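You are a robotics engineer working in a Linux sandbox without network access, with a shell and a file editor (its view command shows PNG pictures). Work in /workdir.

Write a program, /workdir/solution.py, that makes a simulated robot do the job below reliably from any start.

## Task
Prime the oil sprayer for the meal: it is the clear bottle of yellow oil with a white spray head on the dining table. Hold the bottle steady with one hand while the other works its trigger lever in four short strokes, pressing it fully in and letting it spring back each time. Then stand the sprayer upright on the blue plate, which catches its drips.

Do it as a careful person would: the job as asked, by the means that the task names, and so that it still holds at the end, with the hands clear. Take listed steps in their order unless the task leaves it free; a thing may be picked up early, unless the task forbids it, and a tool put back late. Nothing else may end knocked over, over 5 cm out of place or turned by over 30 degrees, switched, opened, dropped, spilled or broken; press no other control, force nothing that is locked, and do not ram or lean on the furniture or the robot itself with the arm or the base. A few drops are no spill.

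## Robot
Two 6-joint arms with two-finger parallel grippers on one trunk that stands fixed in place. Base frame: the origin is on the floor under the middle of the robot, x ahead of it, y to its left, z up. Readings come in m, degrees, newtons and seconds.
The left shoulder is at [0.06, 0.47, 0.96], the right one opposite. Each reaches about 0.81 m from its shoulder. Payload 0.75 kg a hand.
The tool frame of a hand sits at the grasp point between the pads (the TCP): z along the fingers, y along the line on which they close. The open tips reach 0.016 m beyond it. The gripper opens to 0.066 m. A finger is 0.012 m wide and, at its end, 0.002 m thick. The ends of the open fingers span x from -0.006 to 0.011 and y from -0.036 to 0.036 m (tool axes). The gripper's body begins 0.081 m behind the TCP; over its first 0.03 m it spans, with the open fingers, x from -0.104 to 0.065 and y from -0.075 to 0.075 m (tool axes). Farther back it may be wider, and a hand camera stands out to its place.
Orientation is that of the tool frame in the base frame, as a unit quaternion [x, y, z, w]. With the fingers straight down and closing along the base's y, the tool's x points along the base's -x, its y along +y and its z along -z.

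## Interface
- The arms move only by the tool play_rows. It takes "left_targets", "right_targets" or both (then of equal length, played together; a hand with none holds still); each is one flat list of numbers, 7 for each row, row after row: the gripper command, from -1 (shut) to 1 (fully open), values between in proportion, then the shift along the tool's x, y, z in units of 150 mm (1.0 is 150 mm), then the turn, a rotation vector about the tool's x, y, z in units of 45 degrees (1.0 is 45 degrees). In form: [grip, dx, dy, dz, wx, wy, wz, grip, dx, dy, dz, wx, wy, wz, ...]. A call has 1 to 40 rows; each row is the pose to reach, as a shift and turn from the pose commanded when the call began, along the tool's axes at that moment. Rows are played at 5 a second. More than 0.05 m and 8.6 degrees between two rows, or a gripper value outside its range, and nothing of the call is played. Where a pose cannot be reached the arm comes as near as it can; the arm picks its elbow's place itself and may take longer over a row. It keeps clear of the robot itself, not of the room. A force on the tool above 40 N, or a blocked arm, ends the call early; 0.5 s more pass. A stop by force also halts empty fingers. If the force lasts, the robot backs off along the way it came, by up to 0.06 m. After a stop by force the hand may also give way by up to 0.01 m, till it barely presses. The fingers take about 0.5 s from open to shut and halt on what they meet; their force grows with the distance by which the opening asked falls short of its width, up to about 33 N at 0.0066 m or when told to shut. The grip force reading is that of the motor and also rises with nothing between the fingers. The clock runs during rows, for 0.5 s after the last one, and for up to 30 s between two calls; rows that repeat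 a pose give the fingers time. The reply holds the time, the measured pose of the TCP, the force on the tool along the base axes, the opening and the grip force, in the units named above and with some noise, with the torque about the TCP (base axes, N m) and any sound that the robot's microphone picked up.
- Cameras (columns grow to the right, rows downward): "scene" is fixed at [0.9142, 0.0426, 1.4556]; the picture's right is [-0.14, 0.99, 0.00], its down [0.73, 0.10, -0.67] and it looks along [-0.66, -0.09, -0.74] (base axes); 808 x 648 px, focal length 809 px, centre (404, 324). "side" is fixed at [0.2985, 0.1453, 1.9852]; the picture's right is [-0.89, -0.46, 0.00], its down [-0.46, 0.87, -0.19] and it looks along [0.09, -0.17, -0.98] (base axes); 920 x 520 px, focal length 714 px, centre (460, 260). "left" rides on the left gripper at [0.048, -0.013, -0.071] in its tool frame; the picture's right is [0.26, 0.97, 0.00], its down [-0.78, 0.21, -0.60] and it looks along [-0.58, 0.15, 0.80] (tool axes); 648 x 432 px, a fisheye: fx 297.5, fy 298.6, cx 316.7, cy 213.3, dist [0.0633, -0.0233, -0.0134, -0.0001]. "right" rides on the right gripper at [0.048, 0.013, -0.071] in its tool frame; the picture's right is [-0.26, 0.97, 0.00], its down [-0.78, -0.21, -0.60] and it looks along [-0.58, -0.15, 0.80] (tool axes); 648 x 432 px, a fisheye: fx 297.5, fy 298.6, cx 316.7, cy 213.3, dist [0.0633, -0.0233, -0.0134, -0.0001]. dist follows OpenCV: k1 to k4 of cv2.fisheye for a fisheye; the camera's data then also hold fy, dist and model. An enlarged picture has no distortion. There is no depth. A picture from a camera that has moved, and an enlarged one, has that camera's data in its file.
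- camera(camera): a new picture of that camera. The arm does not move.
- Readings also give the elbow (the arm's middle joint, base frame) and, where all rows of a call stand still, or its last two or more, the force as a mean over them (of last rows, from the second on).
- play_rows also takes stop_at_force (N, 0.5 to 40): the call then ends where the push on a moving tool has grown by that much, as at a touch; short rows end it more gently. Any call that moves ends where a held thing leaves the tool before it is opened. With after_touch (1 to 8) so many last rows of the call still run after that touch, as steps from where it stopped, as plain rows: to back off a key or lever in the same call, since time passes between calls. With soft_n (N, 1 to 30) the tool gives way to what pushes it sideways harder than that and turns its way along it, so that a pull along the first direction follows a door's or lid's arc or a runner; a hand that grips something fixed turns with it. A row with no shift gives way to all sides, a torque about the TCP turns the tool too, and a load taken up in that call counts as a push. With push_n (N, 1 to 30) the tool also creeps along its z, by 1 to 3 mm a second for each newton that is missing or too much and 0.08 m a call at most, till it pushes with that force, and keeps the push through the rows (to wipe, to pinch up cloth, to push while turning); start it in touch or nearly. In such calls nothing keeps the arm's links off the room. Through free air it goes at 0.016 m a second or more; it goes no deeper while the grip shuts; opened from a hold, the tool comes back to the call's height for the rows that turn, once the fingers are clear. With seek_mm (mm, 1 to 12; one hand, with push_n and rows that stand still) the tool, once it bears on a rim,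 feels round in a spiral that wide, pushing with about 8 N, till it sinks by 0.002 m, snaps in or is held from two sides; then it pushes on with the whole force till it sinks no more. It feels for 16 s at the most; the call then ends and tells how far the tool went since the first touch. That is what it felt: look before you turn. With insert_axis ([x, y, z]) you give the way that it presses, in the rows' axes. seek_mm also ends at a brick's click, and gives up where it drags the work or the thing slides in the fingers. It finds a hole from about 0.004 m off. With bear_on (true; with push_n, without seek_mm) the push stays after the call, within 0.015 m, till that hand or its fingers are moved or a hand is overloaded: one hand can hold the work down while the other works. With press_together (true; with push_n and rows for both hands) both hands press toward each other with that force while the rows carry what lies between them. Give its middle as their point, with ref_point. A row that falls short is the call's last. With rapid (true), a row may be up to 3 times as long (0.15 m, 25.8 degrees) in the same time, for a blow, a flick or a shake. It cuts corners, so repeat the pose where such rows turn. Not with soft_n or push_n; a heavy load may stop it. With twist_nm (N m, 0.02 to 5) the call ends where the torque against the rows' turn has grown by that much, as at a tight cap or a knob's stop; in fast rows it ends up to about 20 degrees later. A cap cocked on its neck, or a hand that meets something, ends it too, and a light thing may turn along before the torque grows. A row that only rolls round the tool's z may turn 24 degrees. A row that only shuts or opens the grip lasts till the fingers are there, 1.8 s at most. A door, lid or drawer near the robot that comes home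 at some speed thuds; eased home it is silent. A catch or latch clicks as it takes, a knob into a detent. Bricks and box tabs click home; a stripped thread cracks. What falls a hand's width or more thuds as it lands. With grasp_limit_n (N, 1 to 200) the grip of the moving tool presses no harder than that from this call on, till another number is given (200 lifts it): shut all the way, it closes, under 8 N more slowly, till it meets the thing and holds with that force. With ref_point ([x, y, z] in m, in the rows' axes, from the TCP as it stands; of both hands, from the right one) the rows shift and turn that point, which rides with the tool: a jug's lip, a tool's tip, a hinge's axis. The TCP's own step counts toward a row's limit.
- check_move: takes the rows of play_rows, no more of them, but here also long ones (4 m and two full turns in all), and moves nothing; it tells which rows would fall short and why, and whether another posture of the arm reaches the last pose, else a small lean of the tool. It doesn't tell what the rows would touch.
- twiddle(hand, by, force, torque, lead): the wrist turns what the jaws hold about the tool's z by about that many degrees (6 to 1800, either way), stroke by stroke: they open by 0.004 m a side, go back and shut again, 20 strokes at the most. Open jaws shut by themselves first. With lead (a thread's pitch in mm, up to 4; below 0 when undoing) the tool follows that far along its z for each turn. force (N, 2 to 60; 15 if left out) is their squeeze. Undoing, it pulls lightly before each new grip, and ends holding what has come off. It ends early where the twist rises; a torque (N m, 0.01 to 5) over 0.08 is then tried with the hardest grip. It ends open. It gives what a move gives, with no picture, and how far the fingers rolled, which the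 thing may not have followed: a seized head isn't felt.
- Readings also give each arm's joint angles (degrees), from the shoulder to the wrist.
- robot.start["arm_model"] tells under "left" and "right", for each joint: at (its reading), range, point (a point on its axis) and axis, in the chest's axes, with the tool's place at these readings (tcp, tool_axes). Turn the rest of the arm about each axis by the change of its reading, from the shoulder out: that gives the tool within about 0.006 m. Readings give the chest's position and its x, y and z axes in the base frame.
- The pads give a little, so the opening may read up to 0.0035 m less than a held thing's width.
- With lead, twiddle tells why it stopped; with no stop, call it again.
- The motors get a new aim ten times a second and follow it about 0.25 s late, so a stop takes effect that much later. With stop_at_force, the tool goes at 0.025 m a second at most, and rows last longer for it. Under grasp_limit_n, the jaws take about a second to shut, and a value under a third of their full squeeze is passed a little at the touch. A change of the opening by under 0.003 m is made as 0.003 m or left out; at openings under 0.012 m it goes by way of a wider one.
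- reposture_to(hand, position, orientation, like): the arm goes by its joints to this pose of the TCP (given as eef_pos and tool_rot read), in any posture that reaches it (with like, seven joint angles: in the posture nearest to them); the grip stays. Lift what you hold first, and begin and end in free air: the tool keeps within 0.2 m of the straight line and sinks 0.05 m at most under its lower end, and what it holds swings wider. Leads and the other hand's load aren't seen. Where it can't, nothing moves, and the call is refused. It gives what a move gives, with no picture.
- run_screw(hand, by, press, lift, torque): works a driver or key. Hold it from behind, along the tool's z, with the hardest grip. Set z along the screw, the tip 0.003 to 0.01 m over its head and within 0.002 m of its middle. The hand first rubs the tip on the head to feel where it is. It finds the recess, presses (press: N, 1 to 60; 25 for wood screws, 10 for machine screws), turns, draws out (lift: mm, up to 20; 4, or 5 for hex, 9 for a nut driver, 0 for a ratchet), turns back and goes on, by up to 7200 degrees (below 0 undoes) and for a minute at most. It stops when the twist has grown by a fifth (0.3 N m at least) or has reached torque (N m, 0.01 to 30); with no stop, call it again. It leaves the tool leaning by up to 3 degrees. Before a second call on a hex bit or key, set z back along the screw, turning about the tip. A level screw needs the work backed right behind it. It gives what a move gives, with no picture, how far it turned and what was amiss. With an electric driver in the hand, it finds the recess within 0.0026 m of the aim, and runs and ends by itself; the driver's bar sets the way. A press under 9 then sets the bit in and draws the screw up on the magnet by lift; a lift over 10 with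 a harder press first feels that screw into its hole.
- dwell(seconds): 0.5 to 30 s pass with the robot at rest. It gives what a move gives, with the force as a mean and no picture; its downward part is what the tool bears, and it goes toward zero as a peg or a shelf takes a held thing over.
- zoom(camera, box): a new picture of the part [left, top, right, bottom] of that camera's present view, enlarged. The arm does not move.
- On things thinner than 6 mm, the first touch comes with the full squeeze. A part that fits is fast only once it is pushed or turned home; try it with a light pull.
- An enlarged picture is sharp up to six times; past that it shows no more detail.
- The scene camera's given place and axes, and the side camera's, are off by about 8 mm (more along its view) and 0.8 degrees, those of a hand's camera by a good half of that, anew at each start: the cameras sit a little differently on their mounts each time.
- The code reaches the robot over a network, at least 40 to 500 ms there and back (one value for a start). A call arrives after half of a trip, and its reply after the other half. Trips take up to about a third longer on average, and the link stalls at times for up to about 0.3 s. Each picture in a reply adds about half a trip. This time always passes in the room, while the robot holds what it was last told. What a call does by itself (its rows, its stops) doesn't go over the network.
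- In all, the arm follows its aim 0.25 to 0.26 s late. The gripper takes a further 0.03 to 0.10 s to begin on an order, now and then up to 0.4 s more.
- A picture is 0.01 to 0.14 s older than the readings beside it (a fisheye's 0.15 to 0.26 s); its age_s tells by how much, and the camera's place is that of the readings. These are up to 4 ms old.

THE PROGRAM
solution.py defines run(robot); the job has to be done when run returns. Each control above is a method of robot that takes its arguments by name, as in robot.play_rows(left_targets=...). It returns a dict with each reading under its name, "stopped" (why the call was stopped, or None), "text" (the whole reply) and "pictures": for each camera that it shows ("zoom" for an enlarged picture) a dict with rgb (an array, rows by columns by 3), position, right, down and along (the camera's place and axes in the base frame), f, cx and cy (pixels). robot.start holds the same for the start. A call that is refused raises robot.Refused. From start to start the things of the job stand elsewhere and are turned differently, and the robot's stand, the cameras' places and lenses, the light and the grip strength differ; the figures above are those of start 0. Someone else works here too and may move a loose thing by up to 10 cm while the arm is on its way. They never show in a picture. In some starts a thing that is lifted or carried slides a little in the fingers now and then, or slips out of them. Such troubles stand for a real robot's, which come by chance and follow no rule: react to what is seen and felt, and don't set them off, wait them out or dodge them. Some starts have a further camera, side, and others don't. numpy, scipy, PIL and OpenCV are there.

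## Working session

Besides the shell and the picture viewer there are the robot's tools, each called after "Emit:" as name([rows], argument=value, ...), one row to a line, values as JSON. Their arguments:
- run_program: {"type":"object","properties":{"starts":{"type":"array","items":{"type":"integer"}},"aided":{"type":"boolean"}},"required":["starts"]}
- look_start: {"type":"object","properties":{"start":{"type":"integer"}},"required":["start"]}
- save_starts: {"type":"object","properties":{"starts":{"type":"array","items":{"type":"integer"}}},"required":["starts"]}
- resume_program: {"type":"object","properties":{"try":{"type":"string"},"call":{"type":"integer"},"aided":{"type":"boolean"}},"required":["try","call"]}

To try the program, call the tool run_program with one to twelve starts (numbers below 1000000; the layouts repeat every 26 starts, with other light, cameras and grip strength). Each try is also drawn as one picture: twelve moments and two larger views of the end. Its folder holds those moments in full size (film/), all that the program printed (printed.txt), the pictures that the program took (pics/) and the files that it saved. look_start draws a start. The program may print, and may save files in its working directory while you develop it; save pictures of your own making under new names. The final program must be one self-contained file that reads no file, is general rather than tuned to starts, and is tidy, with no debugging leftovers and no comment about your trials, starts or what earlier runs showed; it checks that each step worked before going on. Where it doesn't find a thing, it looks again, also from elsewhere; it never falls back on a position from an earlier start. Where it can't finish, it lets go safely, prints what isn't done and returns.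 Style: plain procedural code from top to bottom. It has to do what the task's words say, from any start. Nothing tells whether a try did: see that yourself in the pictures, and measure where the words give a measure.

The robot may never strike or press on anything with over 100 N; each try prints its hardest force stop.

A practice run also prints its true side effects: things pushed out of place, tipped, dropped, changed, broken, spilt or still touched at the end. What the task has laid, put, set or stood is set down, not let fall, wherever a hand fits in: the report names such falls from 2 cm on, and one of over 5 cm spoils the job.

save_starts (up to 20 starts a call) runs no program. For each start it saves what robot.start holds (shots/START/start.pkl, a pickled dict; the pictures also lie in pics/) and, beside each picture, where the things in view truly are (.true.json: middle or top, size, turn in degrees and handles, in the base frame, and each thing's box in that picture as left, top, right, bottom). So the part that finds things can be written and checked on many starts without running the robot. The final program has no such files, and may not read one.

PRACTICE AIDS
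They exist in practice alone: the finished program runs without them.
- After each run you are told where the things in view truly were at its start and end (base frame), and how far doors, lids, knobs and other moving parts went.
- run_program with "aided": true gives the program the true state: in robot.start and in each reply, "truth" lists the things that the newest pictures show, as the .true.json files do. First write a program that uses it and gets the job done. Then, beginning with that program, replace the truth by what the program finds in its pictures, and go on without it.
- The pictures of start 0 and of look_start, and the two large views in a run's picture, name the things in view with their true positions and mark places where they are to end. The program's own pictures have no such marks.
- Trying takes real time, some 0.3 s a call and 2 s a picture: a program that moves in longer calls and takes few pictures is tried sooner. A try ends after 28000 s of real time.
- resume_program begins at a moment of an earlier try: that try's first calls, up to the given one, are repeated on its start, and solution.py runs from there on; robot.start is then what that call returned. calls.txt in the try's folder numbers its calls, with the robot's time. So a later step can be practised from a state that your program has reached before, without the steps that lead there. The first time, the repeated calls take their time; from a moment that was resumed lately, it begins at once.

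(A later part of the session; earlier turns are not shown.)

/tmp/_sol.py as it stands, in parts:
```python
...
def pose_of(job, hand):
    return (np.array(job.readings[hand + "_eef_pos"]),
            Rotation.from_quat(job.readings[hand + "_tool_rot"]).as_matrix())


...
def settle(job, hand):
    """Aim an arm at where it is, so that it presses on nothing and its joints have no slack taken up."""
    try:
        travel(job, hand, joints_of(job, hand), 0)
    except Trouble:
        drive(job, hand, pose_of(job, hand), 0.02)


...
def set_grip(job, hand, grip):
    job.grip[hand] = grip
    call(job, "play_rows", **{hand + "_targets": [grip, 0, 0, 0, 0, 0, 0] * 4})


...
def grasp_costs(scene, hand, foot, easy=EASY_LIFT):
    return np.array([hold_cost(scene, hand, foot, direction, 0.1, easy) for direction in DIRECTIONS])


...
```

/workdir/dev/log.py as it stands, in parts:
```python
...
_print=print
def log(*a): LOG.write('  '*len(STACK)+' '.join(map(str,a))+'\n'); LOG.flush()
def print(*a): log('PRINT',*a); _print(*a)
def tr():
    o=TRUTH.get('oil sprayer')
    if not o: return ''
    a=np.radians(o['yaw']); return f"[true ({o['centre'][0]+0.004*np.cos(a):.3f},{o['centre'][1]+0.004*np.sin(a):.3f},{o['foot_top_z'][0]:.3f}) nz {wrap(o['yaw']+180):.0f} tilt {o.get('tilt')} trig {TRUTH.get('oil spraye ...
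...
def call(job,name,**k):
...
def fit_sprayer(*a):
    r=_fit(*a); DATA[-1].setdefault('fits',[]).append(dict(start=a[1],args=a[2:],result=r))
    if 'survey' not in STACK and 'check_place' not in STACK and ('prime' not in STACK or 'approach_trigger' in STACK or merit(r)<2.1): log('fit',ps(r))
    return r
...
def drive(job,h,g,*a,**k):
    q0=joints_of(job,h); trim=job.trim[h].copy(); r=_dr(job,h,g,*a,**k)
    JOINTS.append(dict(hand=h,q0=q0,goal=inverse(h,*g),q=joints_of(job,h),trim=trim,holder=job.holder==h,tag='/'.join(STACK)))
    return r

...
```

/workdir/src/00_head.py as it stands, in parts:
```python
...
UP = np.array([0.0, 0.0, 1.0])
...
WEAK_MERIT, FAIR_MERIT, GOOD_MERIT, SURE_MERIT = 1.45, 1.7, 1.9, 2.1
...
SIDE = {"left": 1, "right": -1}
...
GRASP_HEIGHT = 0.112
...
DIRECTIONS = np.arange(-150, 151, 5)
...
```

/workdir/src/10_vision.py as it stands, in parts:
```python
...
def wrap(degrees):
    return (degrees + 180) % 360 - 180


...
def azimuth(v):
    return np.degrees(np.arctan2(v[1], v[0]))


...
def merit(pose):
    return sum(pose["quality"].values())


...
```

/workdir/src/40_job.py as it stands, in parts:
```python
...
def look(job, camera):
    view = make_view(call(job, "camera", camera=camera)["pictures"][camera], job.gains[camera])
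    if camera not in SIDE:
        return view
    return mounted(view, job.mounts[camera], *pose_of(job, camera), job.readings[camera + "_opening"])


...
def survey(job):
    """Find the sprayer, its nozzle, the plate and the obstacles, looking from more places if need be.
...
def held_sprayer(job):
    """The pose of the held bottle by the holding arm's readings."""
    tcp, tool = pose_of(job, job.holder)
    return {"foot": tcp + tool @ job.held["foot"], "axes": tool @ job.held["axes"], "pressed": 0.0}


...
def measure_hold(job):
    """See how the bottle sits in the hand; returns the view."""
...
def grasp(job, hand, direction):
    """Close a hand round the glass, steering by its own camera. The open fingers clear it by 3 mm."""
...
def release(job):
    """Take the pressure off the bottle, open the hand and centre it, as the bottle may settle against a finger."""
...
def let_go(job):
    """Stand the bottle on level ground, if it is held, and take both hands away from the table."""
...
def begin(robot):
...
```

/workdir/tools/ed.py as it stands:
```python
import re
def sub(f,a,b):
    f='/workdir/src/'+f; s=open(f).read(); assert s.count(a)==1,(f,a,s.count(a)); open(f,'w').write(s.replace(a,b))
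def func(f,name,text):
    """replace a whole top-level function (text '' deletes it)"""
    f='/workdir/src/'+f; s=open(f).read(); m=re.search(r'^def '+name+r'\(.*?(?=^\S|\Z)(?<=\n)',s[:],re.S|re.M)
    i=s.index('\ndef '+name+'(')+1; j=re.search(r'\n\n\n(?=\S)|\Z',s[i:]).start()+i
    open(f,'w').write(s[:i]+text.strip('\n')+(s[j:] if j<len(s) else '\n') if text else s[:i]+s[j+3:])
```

View /workdir/runs/043_start112/film.png

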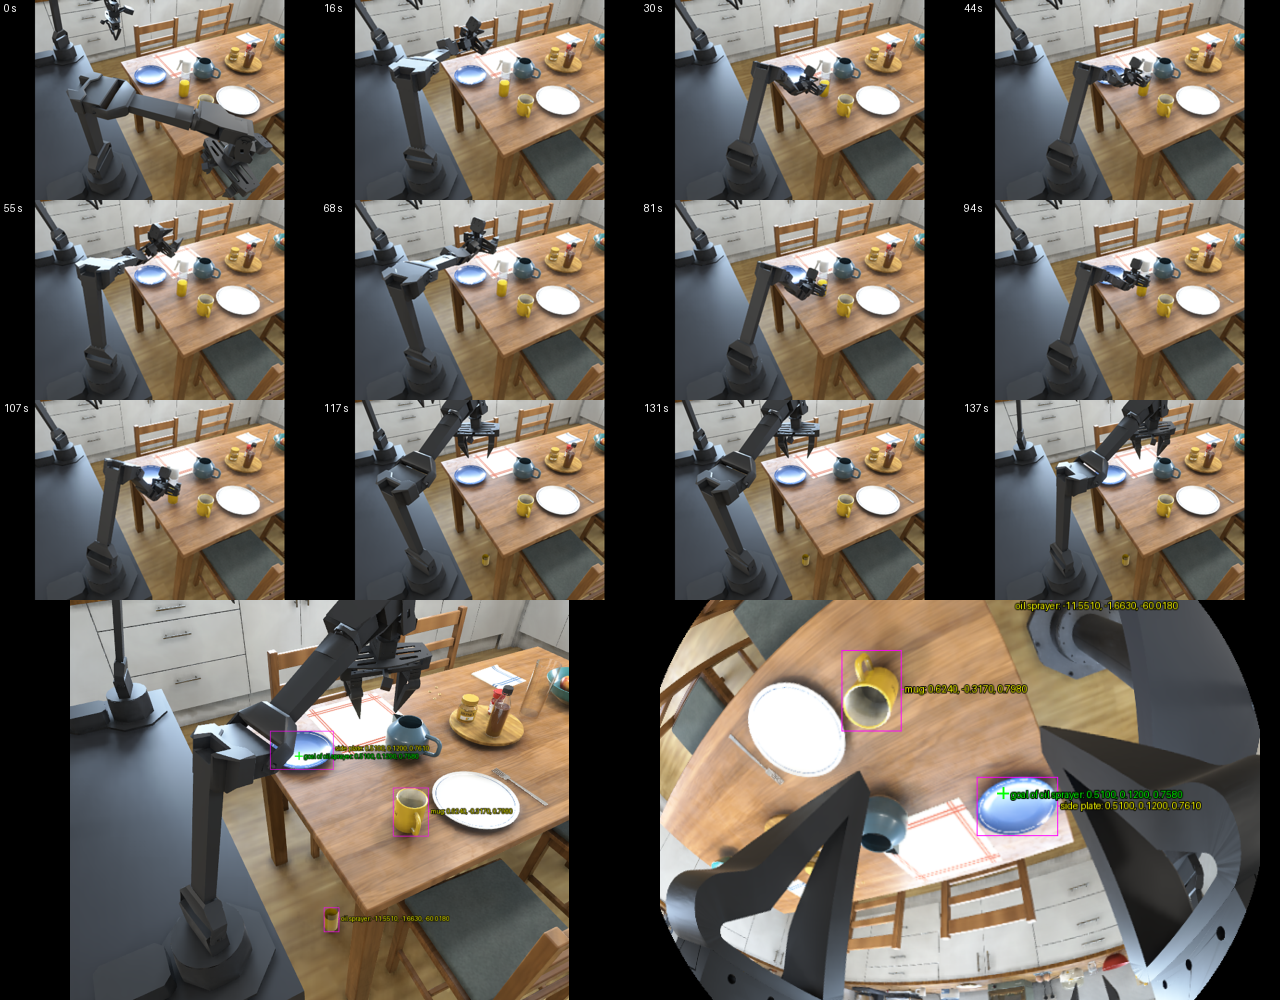

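```bash
cd /workdir && ls runs/043_start112 runs/043_start112/pics | head -100 | tr '\n' ' '; cat dev/log.py; cat tools/build.sh tools/mont.py; ls dev
```

```text
runs/043_start112: calls.txt d000.png d001.png d002.png d003.png d004.png d005.png d006.png d007.png d008.png d009.png d010.png d011.png d012.png d013.png d014.png d015.png d016.png d017.png d018.png d019.png d020.png d021.png d022.png d023.png d024.png d025.png d026.png d027.png d028.png d029.png d030.png d031.png d032.png d033.png d034.png d035.png d036.png d037.png d038.png d039.png d040.png d041.png d042.png d043.png d044.png data.pkl film film.png joints.pkl log.txt pics printed.txt solution.py  runs/043_start112/pics: 000_left.json 000_left.png 000_right.json 000_right.png 000_scene.json 000_scene.png 000_side.json 000_side.png 003_scene.json 003_scene.png 004_right.json 004_right.png 005_left.json 005_left.png 009_scene.json 009_scene.png 010_right.json 010_right.png 013_right.json 013_right.png 015_right.json 015_right.png 018_right.json 018_right.png 020_right.json 020_right.png 023_right.json 023_right.png 025_right.json 025_right.png 026_right.json 026_right.png 033_right.json 033_right.png 038_scene.json 038_scene.png 039_right.json 039_right.png 040_left.json 040_left.png 044_scene.json 044_scene.png 045_right.json 

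# ======== dev logging
import pickle, time as _time, traceback
np.set_printoptions(suppress=True,linewidth=200)
LOG=open('log.txt','w'); DATA=[]; TRUTH={}; STACK=[]
_print=print
def log(*a): LOG.write('  '*len(STACK)+' '.join(map(str,a))+'\n'); LOG.flush()
def print(*a): log('PRINT',*a); _print(*a)
def tr():
    o=TRUTH.get('oil sprayer')
    if not o: return ''
    a=np.radians(o['yaw']); return f"[true ({o['centre'][0]+0.004*np.cos(a):.3f},{o['centre'][1]+0.004*np.sin(a):.3f},{o['foot_top_z'][0]:.3f}) nz {wrap(o['yaw']+180):.0f} tilt {o.get('tilt')} trig {TRUTH.get('oil sprayer trigger',{}).get('now')}]"
_call=call; NCALL=[0]
def call(job,name,**k):
    r=_call(job,name,**k); NCALL[0]+=1
    TRUTH.update({t['name']:t for t in r.get('truth',[])})
    if r.get('stopped'): log('STOPPED',name,r['stopped'],'|',r.get('text','')[:300])
    if name=='camera':
        pic=dict(r['pictures'][k['camera']]); cv2.imwrite(f'd{len(DATA):03d}.png',pic.pop('rgb')[:,:,::-1],[cv2.IMWRITE_PNG_COMPRESSION,1]); log(f'pic {len(DATA)}',k['camera']) if 0 else None
        DATA.append(dict(n=NCALL[0],tag='/'.join(STACK),cam=k['camera'],pic=pic,readings={a:b for a,b in job.readings.items() if a not in('pictures','arm_model')},truth=dict(TRUTH),held=getattr(job,'held',None),holder=getattr(job,'holder',None),gains=job.gains,mounts=job.mounts))
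    else:
        t=r.get('text','')
        for l in t.split('\n'):
            if 'out of reach' in l: log('REACH',l)
        if 'sound' in t.lower() or 'microphone' in t.lower(): log('SOUND',[l for l in t.split('\n') if 'sound' in l.lower() or 'microphone' in l.lower()])
    return r
def _wrap(name,after=None):
    f=globals()[name]
    def g(*a,**k):
        log(f'>{name} #{NCALL[0]}',*[np.round(x,3) if isinstance(x,(np.ndarray,float)) else x for x in a if isinstance(x,(str,int,float,np.ndarray,np.integer))]); STACK.append(name)
        try: r=f(*a,**k)
        except Trouble as e: raise
        finally: STACK.pop()
        if after: log(f'<{name}',after(r,*a))
        return r
    globals()[name]=g
def _after(name,after):
    f=globals()[name]
    def g(*a,**k):
        r=f(*a,**k); log(name,after(r,*a,**k)); return r
    globals()[name]=g
def ps(p): return f'[{len(DATA)-1}] None' if p is None else f"[{len(DATA)-1}] foot {np.round(p['foot'],4)} lean {np.round(np.degrees(p['axes'][:2,2]),1)} nz {azimuth(p['axes'][:,0]):.1f} q {([round(float(v),2) for v in p.get('quality',{}).values()])}"
def hs(job,h): return f"{h[0]} {np.round(job.readings[h+'_eef_pos'],3)} F{np.round(job.readings[h+'_force']).astype(int)} o{job.readings[h+'_opening']}"
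def inh(job): 
    a=job.held['axes']; return f"grip point in tool {np.round((job.held['foot']+GRASP_HEIGHT*a[:,2])*1e3,1)} axis {np.round(np.degrees(a[:,2]),1)} nozzle {np.degrees(np.arctan2(a[1,0],a[2,0])):.1f}"
_after('drive',lambda r,job,h,g,*a,**k:f"{hs(job,h)} err {np.round(-pose_error(job,h,g)[0]*1e3,1)} {np.round(-np.degrees(pose_error(job,h,g)[1]),1)} t{job.readings['t']} {tr()}")
_after('travel',lambda r,job,h,g,*a:f"{hs(job,h)} err {np.round(-pose_error(job,h,forward(h,g))[0]*1e3,1)} q{job.readings[h+'_joint angles']} t{job.readings['t']}")
_after('set_grip',lambda r,job,h,g:f"{hs(job,h)} {tr()}")
_after('search_sprayer',lambda r,*a:ps(r))
_fit=fit_sprayer
def fit_sprayer(*a):
    r=_fit(*a); DATA[-1].setdefault('fits',[]).append(dict(start=a[1],args=a[2:],result=r))
    if 'survey' not in STACK and 'check_place' not in STACK and ('prime' not in STACK or 'approach_trigger' in STACK or merit(r)<2.1): log('fit',ps(r))
    return r
_after('search_plate',lambda r,*a:f"{None if r is None else np.round(r,3)} 0.99 true {TRUTH.get('side plate',{}).get('centre')}")
_after('plan_grasp',lambda r,*a:str(r).replace('np.float64','').replace('np.int64',''))
_after('trigger_angle',lambda r,job:f"{r} {inh(job)} {tr()} [{len(DATA)-1}] push {job.push:.1f} F {[np.round(np.linalg.norm(job.readings[h+'_force'])) .item() for h in SIDE]} o{job.readings[job.holder+'_opening']} ")
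_mh=measure_hold
def measure_hold(job):
    r=_mh(job)
    if 'prime' not in STACK: log('hold',inh(job),f"z{held_foot(job)[2]:.3f}",tr())
    return r
_dr=drive; JOINTS=[]
def drive(job,h,g,*a,**k):
    q0=joints_of(job,h); trim=job.trim[h].copy(); r=_dr(job,h,g,*a,**k)
    JOINTS.append(dict(hand=h,q0=q0,goal=inverse(h,*g),q=joints_of(job,h),trim=trim,holder=job.holder==h,tag='/'.join(STACK)))
    return r

_wrap('survey',lambda s,job:'None' if not s else f"foot {np.round(s.foot,3)} nz {s.nozzle} plate {np.round(s.plate,3)} obst {len(s.obstacles)} {tr()}")
_wrap('grasp',lambda r,job,*a:f"{inh(job)} shift {np.round(job.shift,3)} {tr()}")
_wrap('approach_trigger',lambda r,*a:np.round(r[0],4))
for n in ('carry','prime','set_down','straighten','withdraw','stroke','release'): _wrap(n)
_run=run
def run(robot):
    TRUTH.update({t['name']:t for t in robot.start.get('truth',[])}); t0=_time.process_time()
    try: _run(robot)
    except Exception as e: log(traceback.format_exc()); _print('EXC',repr(e)[:200])
    log('END calls',NCALL[0],'cpu',round(_time.process_time()-t0,1),tr())
    pickle.dump(DATA,open('data.pkl','wb')); pickle.dump(JOINTS,open('joints.pkl','wb'))
_wrap('draw_in')
_wrap('check_place',lambda r,job:f"{r:.3f} believed {np.round((held_foot(job)-job.scene.plate)[:2]*1e3)} {tr()} plate {TRUTH.get('side plate',{}).get('centre')}")
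_after('sight_held',lambda r,job:[(np.round(a,2),np.round(b[:2]*1e3)) for a,b in r])
_ss=spare_shoulder
def spare_shoulder(job,h,g):
    r=_ss(job,h,g)
    if overburdened(job,h): log('burden',round(burden(h,pose_of(job,h)),3),'eased',round(wrap(azimuth(r[1][:,2])-azimuth(g[1][:,2])),1),'shoulder',joints_of(job,h)[1].round(1),'->',inverse(h,*r)[1].round(1))
    return r
_after('has_moved',lambda r,job:r)
_after('sight_trigger',lambda r,*a:ps(r))
#!/bin/bash
cd /workdir; cat src/*.py "$@" > solution.py; python3 -m py_compile solution.py && wc -l solution.py
import sys; sys.path.insert(0,'/workdir/tools')
from common import *
# usage: mont.py cols width files...
cols=int(sys.argv[1]); w=int(sys.argv[2]); ims=[]
for f in sys.argv[3:]:
    im=cv2.imread(f); h=int(w*2/3); s=min(w/im.shape[1],h/im.shape[0]); im=cv2.resize(im,None,fx=s,fy=s,interpolation=cv2.INTER_AREA)
    c=np.zeros((h,w,3),np.uint8); c[:min(h,im.shape[0]),:min(w,im.shape[1])]=im[:h,:w]; cv2.putText(c,f.split('/')[-1][:-4],(4,14),0,0.5,(0,0,255),1); ims.append(c)
montage(ims,cols,'/tmp/a.png')
collect.py
log.py
x1.py
x2.py
x3.py
x4.py
x5.py
x6.py
x7.py
x8.py
x9.py
```

```bash
cd /workdir && python tools/mont.py 2 640 runs/043_start112/d022.png runs/043_start112/d023.png runs/043_start112/d025.png runs/043_start112/d026.png
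```

```text
(no output)
```

View /tmp/a.png

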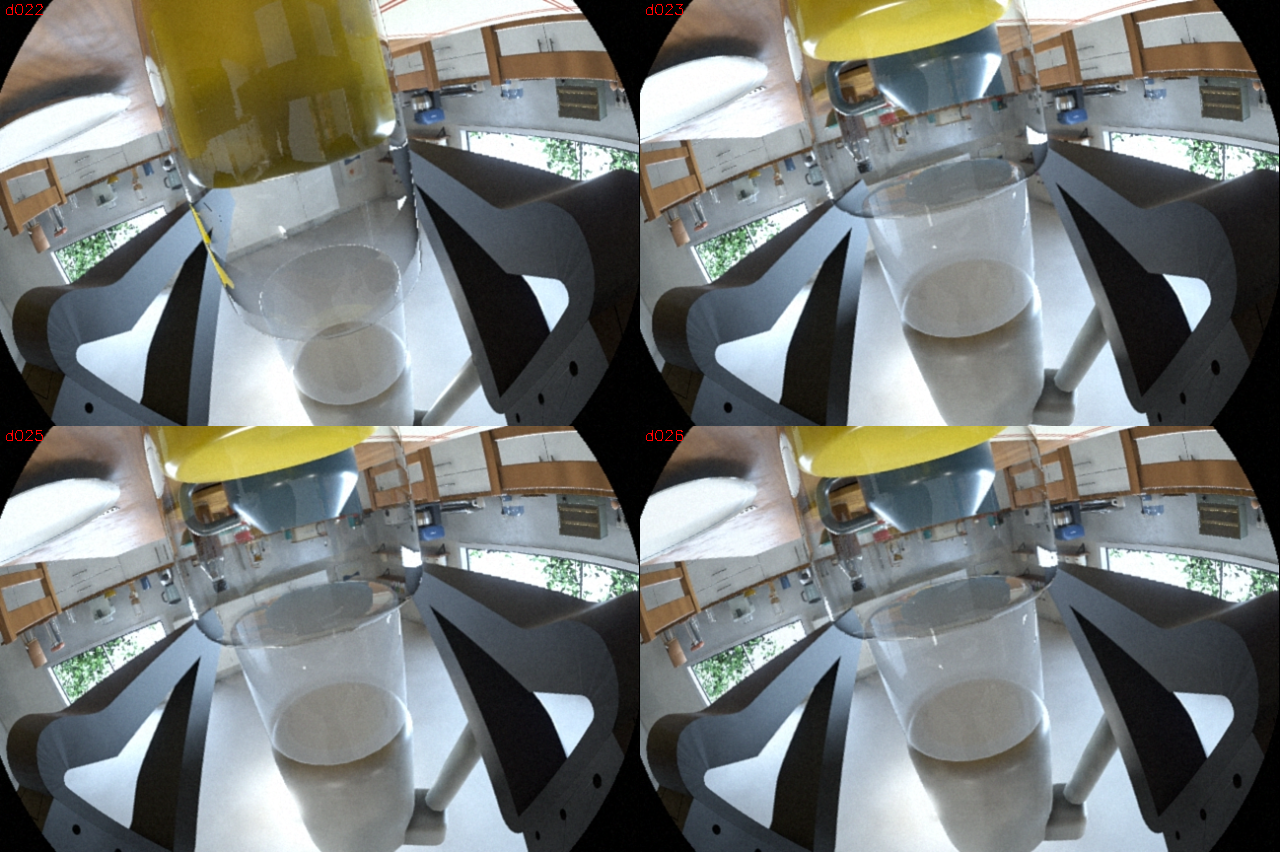

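```bash
cd /workdir && cat > /tmp/e.py <<'EOF'
import sys; sys.path.insert(0,'/workdir/tools')
from ed import *
func('40_job.py','release','''def release(job):
    """Take the pressure off the bottle, open the hand and bring it back to where it closed on the glass.

    The bottle may settle against a finger, and a finger that has slid up it may have hooked the trigger.
    """
    hand, sprayer = job.holder, held_sprayer(job)
    job.holder, job.scene.nozzle = None, azimuth(sprayer["axes"][:, 0])
    settle(job, hand)
    set_grip(job, hand, 1)
    for step in range(7):
        sprayer = fit_sprayer(look(job, hand), sprayer, 0.01, 8)
        (tcp, tool), axis = pose_of(job, hand), sprayer["axes"][:, 2]
        above = (tcp - sprayer["foot"]) @ axis - GRASP_HEIGHT
        aside = np.cross(axis, np.cross(sprayer["foot"] - tcp, axis)) @ tool[:, 1]
        if merit(sprayer) < FAIR_MERIT or (above < 0.008 and (abs(aside) < 0.0015 or step > 2)):
            return
        sink = np.clip(above, 0, 0.015) * (abs(aside) < 0.002 or step > 0)
        drive(job, hand, (tcp + np.clip(aside, -0.005, 0.005) * tool[:, 1] - sink * axis, tool), 0.02)
''')
EOF
python /tmp/e.py && cat > dev/slide.py <<'EOF'

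# ======== dev: forced slides
def run(robot):
    TRUTH.update({t['name']:t for t in robot.start.get('truth',[])})
    job = begin(robot)
    try:
        for skew, rise in ((118,0.033),(128,0.036),(110,0.04),(138,0.03),(120,0.024)):
            job.scene = survey(job)
            best=min(((c+abs(abs(wrap(job.scene.nozzle-d))-skew)/2,h,d) for h in SIDE for d,c in zip(DIRECTIONS,grasp_costs(job.scene,h,job.scene.foot))))
            log('TEST',skew,rise,best,wrap(job.scene.nozzle-best[2]))
            hand=best[1]
            try:
                grasp(job,hand,best[2])
                call(job,'play_rows',**{hand+'_targets':[-1,0,0,0,0,0,0]*5},grasp_limit_n=1)
                tcp,tool=pose_of(job,hand)
                drive(job,hand,(tcp+rise*UP,tool),0.04)
                call(job,'play_rows',**{hand+'_targets':[-1,0,0,0,0,0,0]*5},grasp_limit_n=200)
                measure_hold(job)
            except Trouble as e: log('TROUBLE',e)
            let_go(job)
            log('AFTER',tr())
    except Exception as e: log(traceback.format_exc()); _print('EXC',repr(e)[:200])
    pickle.dump(DATA,open('data.pkl','wb'))
EOF
tools/build.sh dev/log.py dev/slide.py; python - <<'EOF'
import json,glob,numpy as np
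for s in range(26):
    t={x['name']:x for f in glob.glob(f'/workdir/shots/{s}/pics/*.true.json') for x in (lambda j: j if isinstance(j,list) else j.get('things',[]))(json.load(open(f)))}
    o=t.get('oil sprayer'); print(s,o and (o['centre'][:2],(o['yaw']+360)%360-180),end='; ')
EOF
```

```text
1559 solution.py
0 ([0.487, -0.123], 145.0); 1 ([0.343, -0.22], -5.0); 2 ([0.59, -0.208], -109.0); 3 ([0.635, -0.182], 89.0); 4 ([0.536, -0.122], 118.0); 5 ([0.627, -0.172], -28.0); 6 ([0.559, -0.042], 171.0); 7 ([0.559, -0.131], -42.0); 8 ([0.604, -0.129], 133.0); 9 ([0.461, -0.06], -68.0); 10 ([0.545, -0.191], 38.0); 11 ([0.536, -0.176], 11.0); 12 ([0.594, -0.167], 45.0); 13 ([0.514, -0.031], -118.0); 14 ([0.607, -0.189], -62.0); 15 ([0.543, -0.187], -35.0); 16 ([0.341, -0.148], 157.0); 17 ([0.526, -0.168], -79.0); 18 ([0.468, -0.111], 86.0); 19 ([0.34, -0.162], 63.0); 20 ([0.366, -0.145], -87.0); 21 ([0.675, -0.129], 172.0); 22 ([0.517, -0.038], 93.0); 23 ([0.318, -0.196], 71.0); 24 ([0.519, -0.131], 85.0); 25 ([0.515, -0.05], 148.0); 
```

Emit:
run_program(starts=[4,9,18], aided=true)

```text
start 4: the program ran to its end; ended at 339 s after 204 calls; force stops 0; side effects: none; picture: runs/044_start4/film.png
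truly, at the start (base frame, m): oil sprayer middle [0.536, -0.122, 0.87], turned -62.0 degrees; oil sprayer trigger middle [0.519, -0.089, 0.943], turned to -0.0 degrees (shut 0.0, open 20.0); side plate middle [0.51, 0.07, 0.761], turned 90.0 degrees
truly, at the end (base frame, m): oil sprayer middle [0.643, -0.128, 0.87], turned -125.0 degrees; oil sprayer trigger middle [0.665, -0.097, 0.943], turned to -0.0 degrees (shut 0.0, open 20.0); side plate middle [0.51, 0.07, 0.761], turned 90.0 degrees; tea jug middle [0.829, -0.105, 0.807], turned -70.0 degrees; mug middle [0.624, -0.367, 0.798], turned -110.0 degrees
truly, parts that move: oil sprayer trigger turns from 0 (shut) to 20 (open) degrees: -0 at the start, -0 to -0 on the way, -0 at the end

start 9: the program ran to its end; ended at 397 s after 198 calls; force stops 0; side effects: none; picture: runs/044_start9/film.png
truly, at the start (base frame, m): oil sprayer middle [0.461, -0.06, 0.87], turned 112.0 degrees; oil sprayer trigger middle [0.475, -0.095, 0.943], turned to -0.0 degrees (shut 0.0, open 20.0); side plate middle [0.47, 0.115, 0.761], turned 3.0 degrees
truly, at the end (base frame, m): oil sprayer middle [0.529, -0.091, 0.87], turned 142.0 degrees; oil sprayer trigger middle [0.558, -0.114, 0.943], turned to -0.0 degrees (shut 0.0, open 20.0); side plate middle [0.47, 0.115, 0.761], turned 3.0 degrees; mug middle [0.624, -0.267, 0.798], turned -110.0 degrees
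truly, parts that move: oil sprayer trigger turns from 0 (shut) to 20 (open) degrees: -0 at the start, -0 to -0 on the way, -0 at the end

start 18: the program ran to its end; ended at 257 s after 152 calls; force stops 1, the hardest at 40 N; side effects: oil sprayer tipped; oil sprayer was not pressed home; picture: runs/044_start18/film.png
truly, at the start (base frame, m): oil sprayer middle [0.468, -0.111, 0.87], turned -94.0 degrees; oil sprayer trigger middle [0.471, -0.073, 0.943], turned to -0.0 degrees (shut 0.0, open 20.0); side plate middle [0.48, 0.164, 0.761], turned -179.0 degrees
truly, at the end (base frame, m): oil sprayer middle [0.557, -0.159, 0.778], turned -99.0 degrees; oil sprayer trigger middle [0.634, -0.138, 0.759], turned to -0.0 degrees (shut 0.0, open 20.0); side plate middle [0.48, 0.164, 0.761], turned -179.0 degrees; mug middle [0.624, -0.317, 0.798], turned -110.0 degrees
truly, parts that move: oil sprayer trigger turns from 0 (shut) to 20 (open) degrees: -0 at the start, -0 to -0 on the way, -0 at the end
```

```bash
cd /workdir && cat > /tmp/f.sh <<'EOF'
grep -v "^left_\|^right_" runs/$1/log.txt | awk '/^TEST/{print; p=0} /^<grasp/{p=1} /^>survey/{p=0} p' | grep -v "^ *fit\|^>straighten\|^ *travel" | sed 's/ err \[[^]]*\] \[[^]]*\]//; s/grip point in tool//; s/ trig -0.0//' | cut -c1-150
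EOF
bash /tmp/f.sh 044_start18; bash /tmp/f.sh 044_start4 | head -70
```

```text
TEST 118 0.033 (np.float64(1.8900264414100976), 'right', np.int64(-35)) 119
<grasp  [-1.7  0.2 -1.7] axis [-55.  -0. -16.] nozzle 117.8 shift [ 0.022 -0.003  0.003] [true (0.467,-0.116,0.750) nz 85 tilt 0]
drive r [ 0.463 -0.115  0.89 ] F[ 0  0 -8] o0.0572 t34.6 [true (0.466,-0.115,0.754) nz 83 tilt 3]
hold  [16.6 -0.5  3.4] axis [-54.8  -0.9 -16.7] nozzle 118.0 z0.759 [true (0.466,-0.115,0.755) nz 83 tilt 3]
  hold  [16.5 -0.5  3.4] axis [-54.8  -1.  -16.5] nozzle 118.0 z0.759 [true (0.466,-0.114,0.755) nz 83 tilt 3]
>set_down #23
  drive r [ 0.463 -0.115  0.886] F[-4 -8 -1] o0.0565 t39.4 [true (0.466,-0.115,0.749) nz 83 tilt 3]
  drive r [ 0.466 -0.114  0.885] F[0 2 3] o0.0567 t41.5 [true (0.469,-0.114,0.749) nz 83 tilt 2]
  drive r [ 0.469 -0.114  0.883] F[ 4 10 12] o0.0565 t44.5 [true (0.472,-0.114,0.750) nz 83 tilt 0]
>release #26
  set_grip r [ 0.469 -0.114  0.883] F[-2 -4  0] o0.0661 [true (0.473,-0.114,0.750) nz 83 tilt 0]
  drive r [ 0.47  -0.114  0.868] F[ -6 -12   2] o0.0661 t49.6 [true (0.473,-0.114,0.750) nz 83 tilt 0]
>withdraw #31 right
  drive r [ 0.397 -0.062  0.867] F[ 1  2 -1] o0.0661 t53.3 [true (0.473,-0.114,0.750) nz 83 tilt 0]
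AFTER [true (0.473,-0.114,0.750) nz 83 tilt 0]
TEST 128 0.036 (np.float64(5.959064574773412), 'left', np.int64(-50)) 130
<grasp  [-1.7 -0.1 -0.6] axis [-55.1  -0.1 -15.6] nozzle 132.5 shift [ 0.02  -0.009  0.001] [true (0.473,-0.114,0.750) nz 83 tilt 0]
STOPPED play_rows stopped in row 6 (left hand): the force on the tool passed its limit at 40 N (the readings are from after the stop); the commanded p
drive l [ 0.465 -0.116  0.864] F[-2  4  2] o0.0585 t86.3 [true (0.468,-0.111,0.749) nz 82 tilt 4]
hold  [-0.7 -0.4 -0.8] axis [-53.8  -0.3 -19.6] nozzle 131.8 z0.752 [true (0.468,-0.111,0.749) nz 82 tilt 4]
  hold  [-0.7 -0.4 -0.8] axis [-53.8  -0.3 -19.6] nozzle 131.8 z0.752 [true (0.468,-0.111,0.749) nz 82 tilt 4]
>set_down #56
  drive l [ 0.467 -0.118  0.863] F[ 6 -9  2] o0.0576 t91.1 [true (0.472,-0.114,0.749) nz 83 tilt 2]
  drive l [ 0.467 -0.119  0.863] F[-9 13  9] o0.0576 t93.8 [true (0.471,-0.116,0.750) nz 82 tilt 1]
>release #58
  set_grip l [ 0.467 -0.12   0.863] F[ 0  0 -1] o0.0661 [true (0.473,-0.117,0.750) nz 82 tilt 0]
>withdraw #61 left
  drive l [ 0.409 -0.05   0.86 ] F[ 2 -2 -2] o0.0661 t99.9 [true (0.473,-0.117,0.750) nz 82 tilt 0]
AFTER [true (0.473,-0.117,0.750) nz 82 tilt 0]
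TEST 110 0.04 (np.float64(0.5900152488557628), 'right', np.int64(-30)) 110
<grasp  [-0.1 -0.1 -0.1] axis [-55.3  -0.5 -15.1] nozzle 109.6 shift [ 0.022 -0.002  0.003] [true (0.472,-0.118,0.750) nz 82 tilt 0]
drive r [ 0.468 -0.118  0.904] F[ 1  1 -8] o0.0571 t136.0 [true (0.470,-0.118,0.764) nz 81 tilt 5]
hold  [19.9 -1.2  6.8] axis [-53.6  -0.5 -20.2] nozzle 109.0 z0.769 [true (0.470,-0.118,0.764) nz 81 tilt 5]
  hold  [20.  -1.3  6.9] axis [-53.6  -0.4 -20.3] nozzle 109.0 z0.769 [true (0.470,-0.118,0.764) nz 81 tilt 5]
  drive r [ 0.478 -0.125  0.904] F[ 0  1 -7] o0.0563 t142.1 [true (0.479,-0.124,0.767) nz 82 tilt 1]
  hold  [ 31.6 -15.2  40.1] axis [-28.7  15.7 -47. ] nozzle 90.8 z0.773 [true (0.479,-0.124,0.767) nz 82 tilt 1]
  drive r [ 0.531 -0.204  0.944] F[ 0  0 -8] o0.0563 t152.0 [true (0.529,-0.196,0.815) nz 78 tilt 36]
  hold  [ 44.9 -18.7  53.4] axis [-20.1  18.8 -50.3] nozzle 83.8 z0.761 [true (0.529,-0.196,0.815) nz 78 tilt 36]
  drive r [ 0.545 -0.221  0.958] F[ 2  1 -6] o0.0563 t157.0 [true (0.542,-0.216,0.836) nz 93 tilt 42]
>set_down #91
  drive r [ 0.544 -0.221  0.954] F[-11  -8  -8] o0.0563 t159.0 [true (0.541,-0.216,0.832) nz 93 tilt 42]
  drive r [ 0.546 -0.219  0.946] F[-6 -3 -5] o0.0563 t161.4 [true (0.542,-0.214,0.824) nz 93 tilt 41]
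  drive r [ 0.547 -0.22   0.935] F[-2 -2 -6] o0.0563 t164.0 [true (0.543,-0.215,0.813) nz 93 tilt 42]
  drive r [ 0.546 -0.22   0.925] F[-4 -2 -6] o0.0563 t166.6 [true (0.542,-0.215,0.803) nz 94 tilt 41]
  drive r [ 0.547 -0.22   0.916] F[-4 -5 -6] o0.0563 t169.2 [true (0.544,-0.216,0.793) nz 93 tilt 41]
  drive r [ 0.546 -0.218  0.905] F[-2 -1 -4] o0.056 t171.8 [true (0.540,-0.213,0.785) nz 93 tilt 44]
  drive r [ 0.548 -0.22   0.896] F[-11  -9  -6] o0.056 t174.3 [true (0.542,-0.215,0.776) nz 92 tilt 43]
  drive r [ 0.547 -0.219  0.884] F[-9 -6 -6] o0.056 t177.0 [true (0.541,-0.214,0.764) nz 92 tilt 44]
  drive r [ 0.549 -0.219  0.877] F[ 2  0 -4] o0.056 t179.4 [true (0.543,-0.213,0.757) nz 92 tilt 44]
  drive r [ 0.546 -0.218  0.864] F[-8 -5 -6] o0.056 t182.2 [true (0.540,-0.213,0.744) nz 92 tilt 44]
  drive r [ 0.55  -0.22   0.861] F[-7 -5 -1] o0.056 t185.0 [true (0.544,-0.215,0.741) nz 92 tilt 44]
  drive r [ 0.55  -0.218  0.85 ] F[-5 -5  1] o0.056 t188.2 [true (0.544,-0.214,0.740) nz 90 tilt 52]
  drive r [ 0.548 -0.219  0.839] F[-4 -3  0] o0.056 t191.5 [true (0.541,-0.214,0.739) nz 87 tilt 59]
  drive r [ 0.55  -0.218  0.83 ] F[5 3 1] o0.056 t194.4 [true (0.544,-0.214,0.739) nz 86 tilt 65]
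  drive r [ 0.55  -0.216  0.827] F[-7 -4  4] o0.056 t197.6 [true (0.543,-0.213,0.739) nz 86 tilt 66]
>release #106
  set_grip r [ 0.55  -0.216  0.828] F[-2 -1 -1] o0.0661 [true (0.545,-0.208,0.739) nz 79 tilt 67]
>withdraw #109 right
  drive r [ 0.462 -0.232  0.83 ] F[ 1  2 -3] o0.0659 t204.0 [true (0.556,-0.163,0.735) nz 81 tilt 90]
AFTER [true (0.556,-0.163,0.735) nz 81 tilt 90]
TEST 138 0.03 (np.float64(10.034660476111247), 'right', np.int64(-25)) 121
TEST 120 0.024 (np.float64(1.9078983918633379), 'right', np.int64(-25)) 121
TEST 118 0.033 (np.float64(1.0), 'right', np.int64(0)) 120
<grasp  [ 0.3 -0.2  0.3] axis [-55.5  -0.7 -14.4] nozzle 115.1 shift [-0.014 -0.007  0.005] [true (0.538,-0.128,0.750) nz 117 tilt 0]
drive r [ 0.534 -0.141  0.896] F[-2  0 -6] o0.057 t33.1 [true (0.535,-0.129,0.755) nz 115 tilt 5]
hold  [20.  -0.7  6.1] axis [-53.5  -0.5 -20.6] nozzle 114.3 z0.759 [true (0.536,-0.129,0.755) nz 115 tilt 5]
  hold  [20.1 -0.6  6.5] axis [-53.4  -0.6 -20.8] nozzle 114.3 z0.759 [true (0.536,-0.129,0.755) nz 115 tilt 5]
  drive r [ 0.549 -0.144  0.903] F[ 1  0 -8] o0.0561 t38.7 [true (0.546,-0.131,0.765) nz 115 tilt 3]
  drive r [ 0.549 -0.14   0.906] F[ 6  3 -9] o0.0561 t40.5 [true (0.547,-0.128,0.768) nz 115 tilt 3]
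  hold  [21.5 -0.4  5.7] axis [-53.9  -0.6 -19.5] nozzle 114.5 z0.767 [true (0.547,-0.128,0.768) nz 115 tilt 3]
>set_down #27
  drive r [ 0.549 -0.14   0.9  ] F[-4 -5 -4] o0.0561 t43.3 [true (0.546,-0.128,0.762) nz 115 tilt 3]
  drive r [ 0.55  -0.138  0.893] F[-2 -1 -2] o0.0561 t45.5 [true (0.547,-0.126,0.749) nz 115 tilt 6]
  drive r [ 0.551 -0.139  0.893] F[-6 -6  2] o0.0561 t48.0 [true (0.548,-0.126,0.749) nz 115 tilt 6]
  drive r [ 0.556 -0.138  0.893] F[4 6 8] o0.0561 t51.2 [true (0.552,-0.125,0.748) nz 115 tilt 8]
>release #31
  set_grip r [ 0.556 -0.138  0.893] F[-5 -6  0] o0.066 [true (0.543,-0.125,0.749) nz 101 tilt 4]
  drive r [ 0.555 -0.137  0.878] F[-5 -6  2] o0.066 t56.3 [true (0.541,-0.119,0.750) nz 98 tilt 1]
  drive r [ 0.556 -0.131  0.867] F[ 1  2 -2] o0.066 t59.0 [true (0.541,-0.117,0.750) nz 98 tilt 0]
  drive r [ 0.557 -0.128  0.867] F[-1 -2 -1] o0.066 t61.2 [true (0.541,-0.117,0.750) nz 98 tilt 0]
>withdraw #40 right
  drive r [ 0.468 -0.127  0.866] F[ 3  5 -2] o0.066 t64.9 [true (0.541,-0.117,0.750) nz 98 tilt 0]
AFTER [true (0.541,-0.117,0.750) nz 98 tilt 0]
TEST 128 0.036 (np.float64(0.1027283852846467), 'right', np.int64(-20)) 128
<grasp  [-0.1  0.1  4.4] axis [-55.1  -0.7 -15.6] nozzle 115.6 shift [-0.025 -0.01   0.002] [true (0.540,-0.120,0.750) nz 96 tilt 0]
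drive r [ 0.53  -0.132  0.898] F[ 3  5 -5] o0.0589 t100.2 [true (0.534,-0.117,0.768) nz 94 tilt 16]
STOPPED play_rows stopped in row 1 (right hand): the held thing left the tool; the commanded pose is now the measured one | t: 101.2
hold  [28.4  1.3  9.8] axis [-49.7  -7.6 -27.4] nozzle 115.7 z0.758 [true (0.534,-0.116,0.748) nz 76 tilt 16]
  hold  [28.6  1.4  9.7] axis [-49.6  -7.4 -27.7] nozzle 115.5 z0.758 [true (0.534,-0.116,0.748) nz 76 tilt 16]
  drive r [ 0.568 -0.128  0.9  ] F[-5 -6 -6] o0.0549 t107.1 [true (0.565,-0.113,0.757) nz 75 tilt 4]
  drive r [ 0.568 -0.127  0.903] F[ 2  2 -7] o0.0549 t109.1 [true (0.565,-0.112,0.760) nz 75 tilt 4]
  drive r [ 0.57  -0.127  0.907] F[14 18 -5] o0.0549 t110.8 [true (0.567,-0.113,0.764) nz 75 tilt 3]
  drive r [ 0.568 -0.128  0.908] F[ 5  7 -8] o0.0549 t112.6 [true (0.566,-0.113,0.765) nz 75 tilt 3]
  drive r [ 0.569 -0.126  0.911] F[ 8 10 -7] o0.0549 t114.4 [true (0.567,-0.111,0.769) nz 75 tilt 3]
  hold  [33.2  2.3  3.5] axis [-50.9  -6.2 -25.6] nozzle 115.5 z0.767 [true (0.567,-0.111,0.769) nz 75 tilt 3]
  drive r [ 0.561 -0.126  0.92 ] F[ 8  8 -3] o0.0549 t118.0 [true (0.560,-0.110,0.777) nz 71 tilt 1]
  drive r [ 0.561 -0.13   0.914] F[ 1  2 -4] o0.0549 t119.8 [true (0.560,-0.115,0.772) nz 71 tilt 1]
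  hold  [32.9  1.1  9.1] axis [-49.5  -5.3 -28.3] nozzle 114.5 z0.767 [true (0.560,-0.115,0.772) nz 71 tilt 1]
  drive r [ 0.568 -0.135  0.922] F[-14 -16  -5] o0.0549 t122.7 [true (0.568,-0.119,0.778) nz 68 tilt 3]
  drive r [ 0.567 -0.136  0.918] F[ 1  2 -4] o0.0549 t124.5 [true (0.566,-0.119,0.775) nz 67 tilt 3]
>set_down #77
  drive r [ 0.566 -0.136  0.908] F[ 0  0 -2] o0.0549 t126.5 [true (0.566,-0.119,0.764) nz 68 tilt 4]
  drive r [ 0.567 -0.136  0.9  ] F[ 0 -1 -3] o0.0549 t128.5 [true (0.565,-0.119,0.757) nz 67 tilt 4]
  drive r [ 0.568 -0.135  0.893] F[-4 -5 -2] o0.0546 t130.6 [true (0.567,-0.119,0.749) nz 68 tilt 3]
  drive r [ 0.57  -0.135  0.893] F[ -8 -12   3] o0.0546 t133.1 [true (0.569,-0.118,0.749) nz 68 tilt 4]
  drive r [ 0.572 -0.134  0.893] F[-10 -10  10] o0.0546 t136.1 [true (0.570,-0.118,0.749) nz 68 tilt 4]
>release #82
  set_grip r [ 0.571 -0.134  0.893] F[-5 -6  0] o0.0657 [true (0.568,-0.110,0.750) nz 57 tilt 0]
  drive r [ 0.574 -0.128  0.892] F[ 2  2 -1] o0.0657 t140.9 [true (0.569,-0.110,0.750) nz 56 tilt 0]
  drive r [ 0.574 -0.131  0.875] F[-4 -4  0] o0.0657 t143.6 [true (0.569,-0.110,0.750) nz 56 tilt 0]
  drive r [ 0.575 -0.13   0.862] F[4 6 2] o0.0657 t146.3 [true (0.569,-0.110,0.750) nz 56 tilt 0]
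>withdraw #91 right
  drive r [ 0.496 -0.087  0.854] F[ 4  8 -3] o0.0657 t149.9 [true (0.569,-0.110,0.750) nz 56 tilt 0]
AFTER [true (0.569,-0.110,0.750) nz 56 tilt 0]
TEST 110 0.04 (np.float64(1.9013733839316718), 'right', np.int64(-20)) 108
<grasp  [ 1.7 -0.1  0.8] axis [-55.4   0.4 -14.7] nozzle 72.5 shift [-0.025 -0.009  0.001] [true (0.569,-0.110,0.750) nz 56 tilt 0]
STOPPED play_rows stopped in row 8 (right hand): the held thing left the tool; the commanded pose is now the measured one | t: 182.4

drive r [ 0.56  -0.122  0.909] F[1 0 0] o0.0425 t182.4 [true (0.565,-0.107,0.747) nz 56 tilt 24]
hold  [40.1  1.4 10.3] axis [-46.9   1.3 -32.9] nozzle 74.8 z0.761 [true (0.564,-0.108,0.747) nz 58 tilt 23]
  hold  [42.3  0.1 11.2] axis [-44.2   0.9 -36.4] nozzle 75.7 z0.762 [true (0.564,-0.108,0.747) nz 58 tilt 23]
  drive r [ 0.618 -0.145  0.913] F[-10 -10  -6] o0.04 t192.9 [true (0.612,-0.128,0.764) nz 55 tilt 0]
  drive r [ 0.619 -0.146  0.915] F[ 8  8 -4] o0.04 t194.8 [true (0.613,-0.128,0.765) nz 55 tilt 1]
  drive r [ 0.619 -0.145  0.917] F[ 7  6 -5] o0.04 t196.6 [true (0.613,-0.128,0.768) nz 56 tilt 1]
  drive r [ 0.619 -0.146  0.918] F[ 4  4 -7] o0.04 t198.4 [true (0.613,-0.129,0.768) nz 56 tilt 1]
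  hold  [41.9  0.5 10. ] axis [-44.5   0.7 -36.1] nozzle 75.8 z0.766 [true (0.613,-0.129,0.769) nz 56 tilt 1]
>set_down #119
  drive r [ 0.619 -0.146  0.914] F[ 0  1 -3] o0.04 t201.7 [true (0.614,-0.128,0.764) nz 56 tilt 1]
  drive r [ 0.62  -0.146  0.906] F[ 1  2 -3] o0.04 t204.2 [true (0.615,-0.128,0.756) nz 56 tilt 1]
  drive r [ 0.62  -0.145  0.9  ] F[-14 -14  -3] o0.04 t207.0 [true (0.614,-0.128,0.750) nz 56 tilt 1]
  drive r [ 0.622 -0.145  0.9  ] F[-10  -9   3] o0.04 t209.8 [true (0.616,-0.128,0.750) nz 57 tilt 1]
>release #123
```

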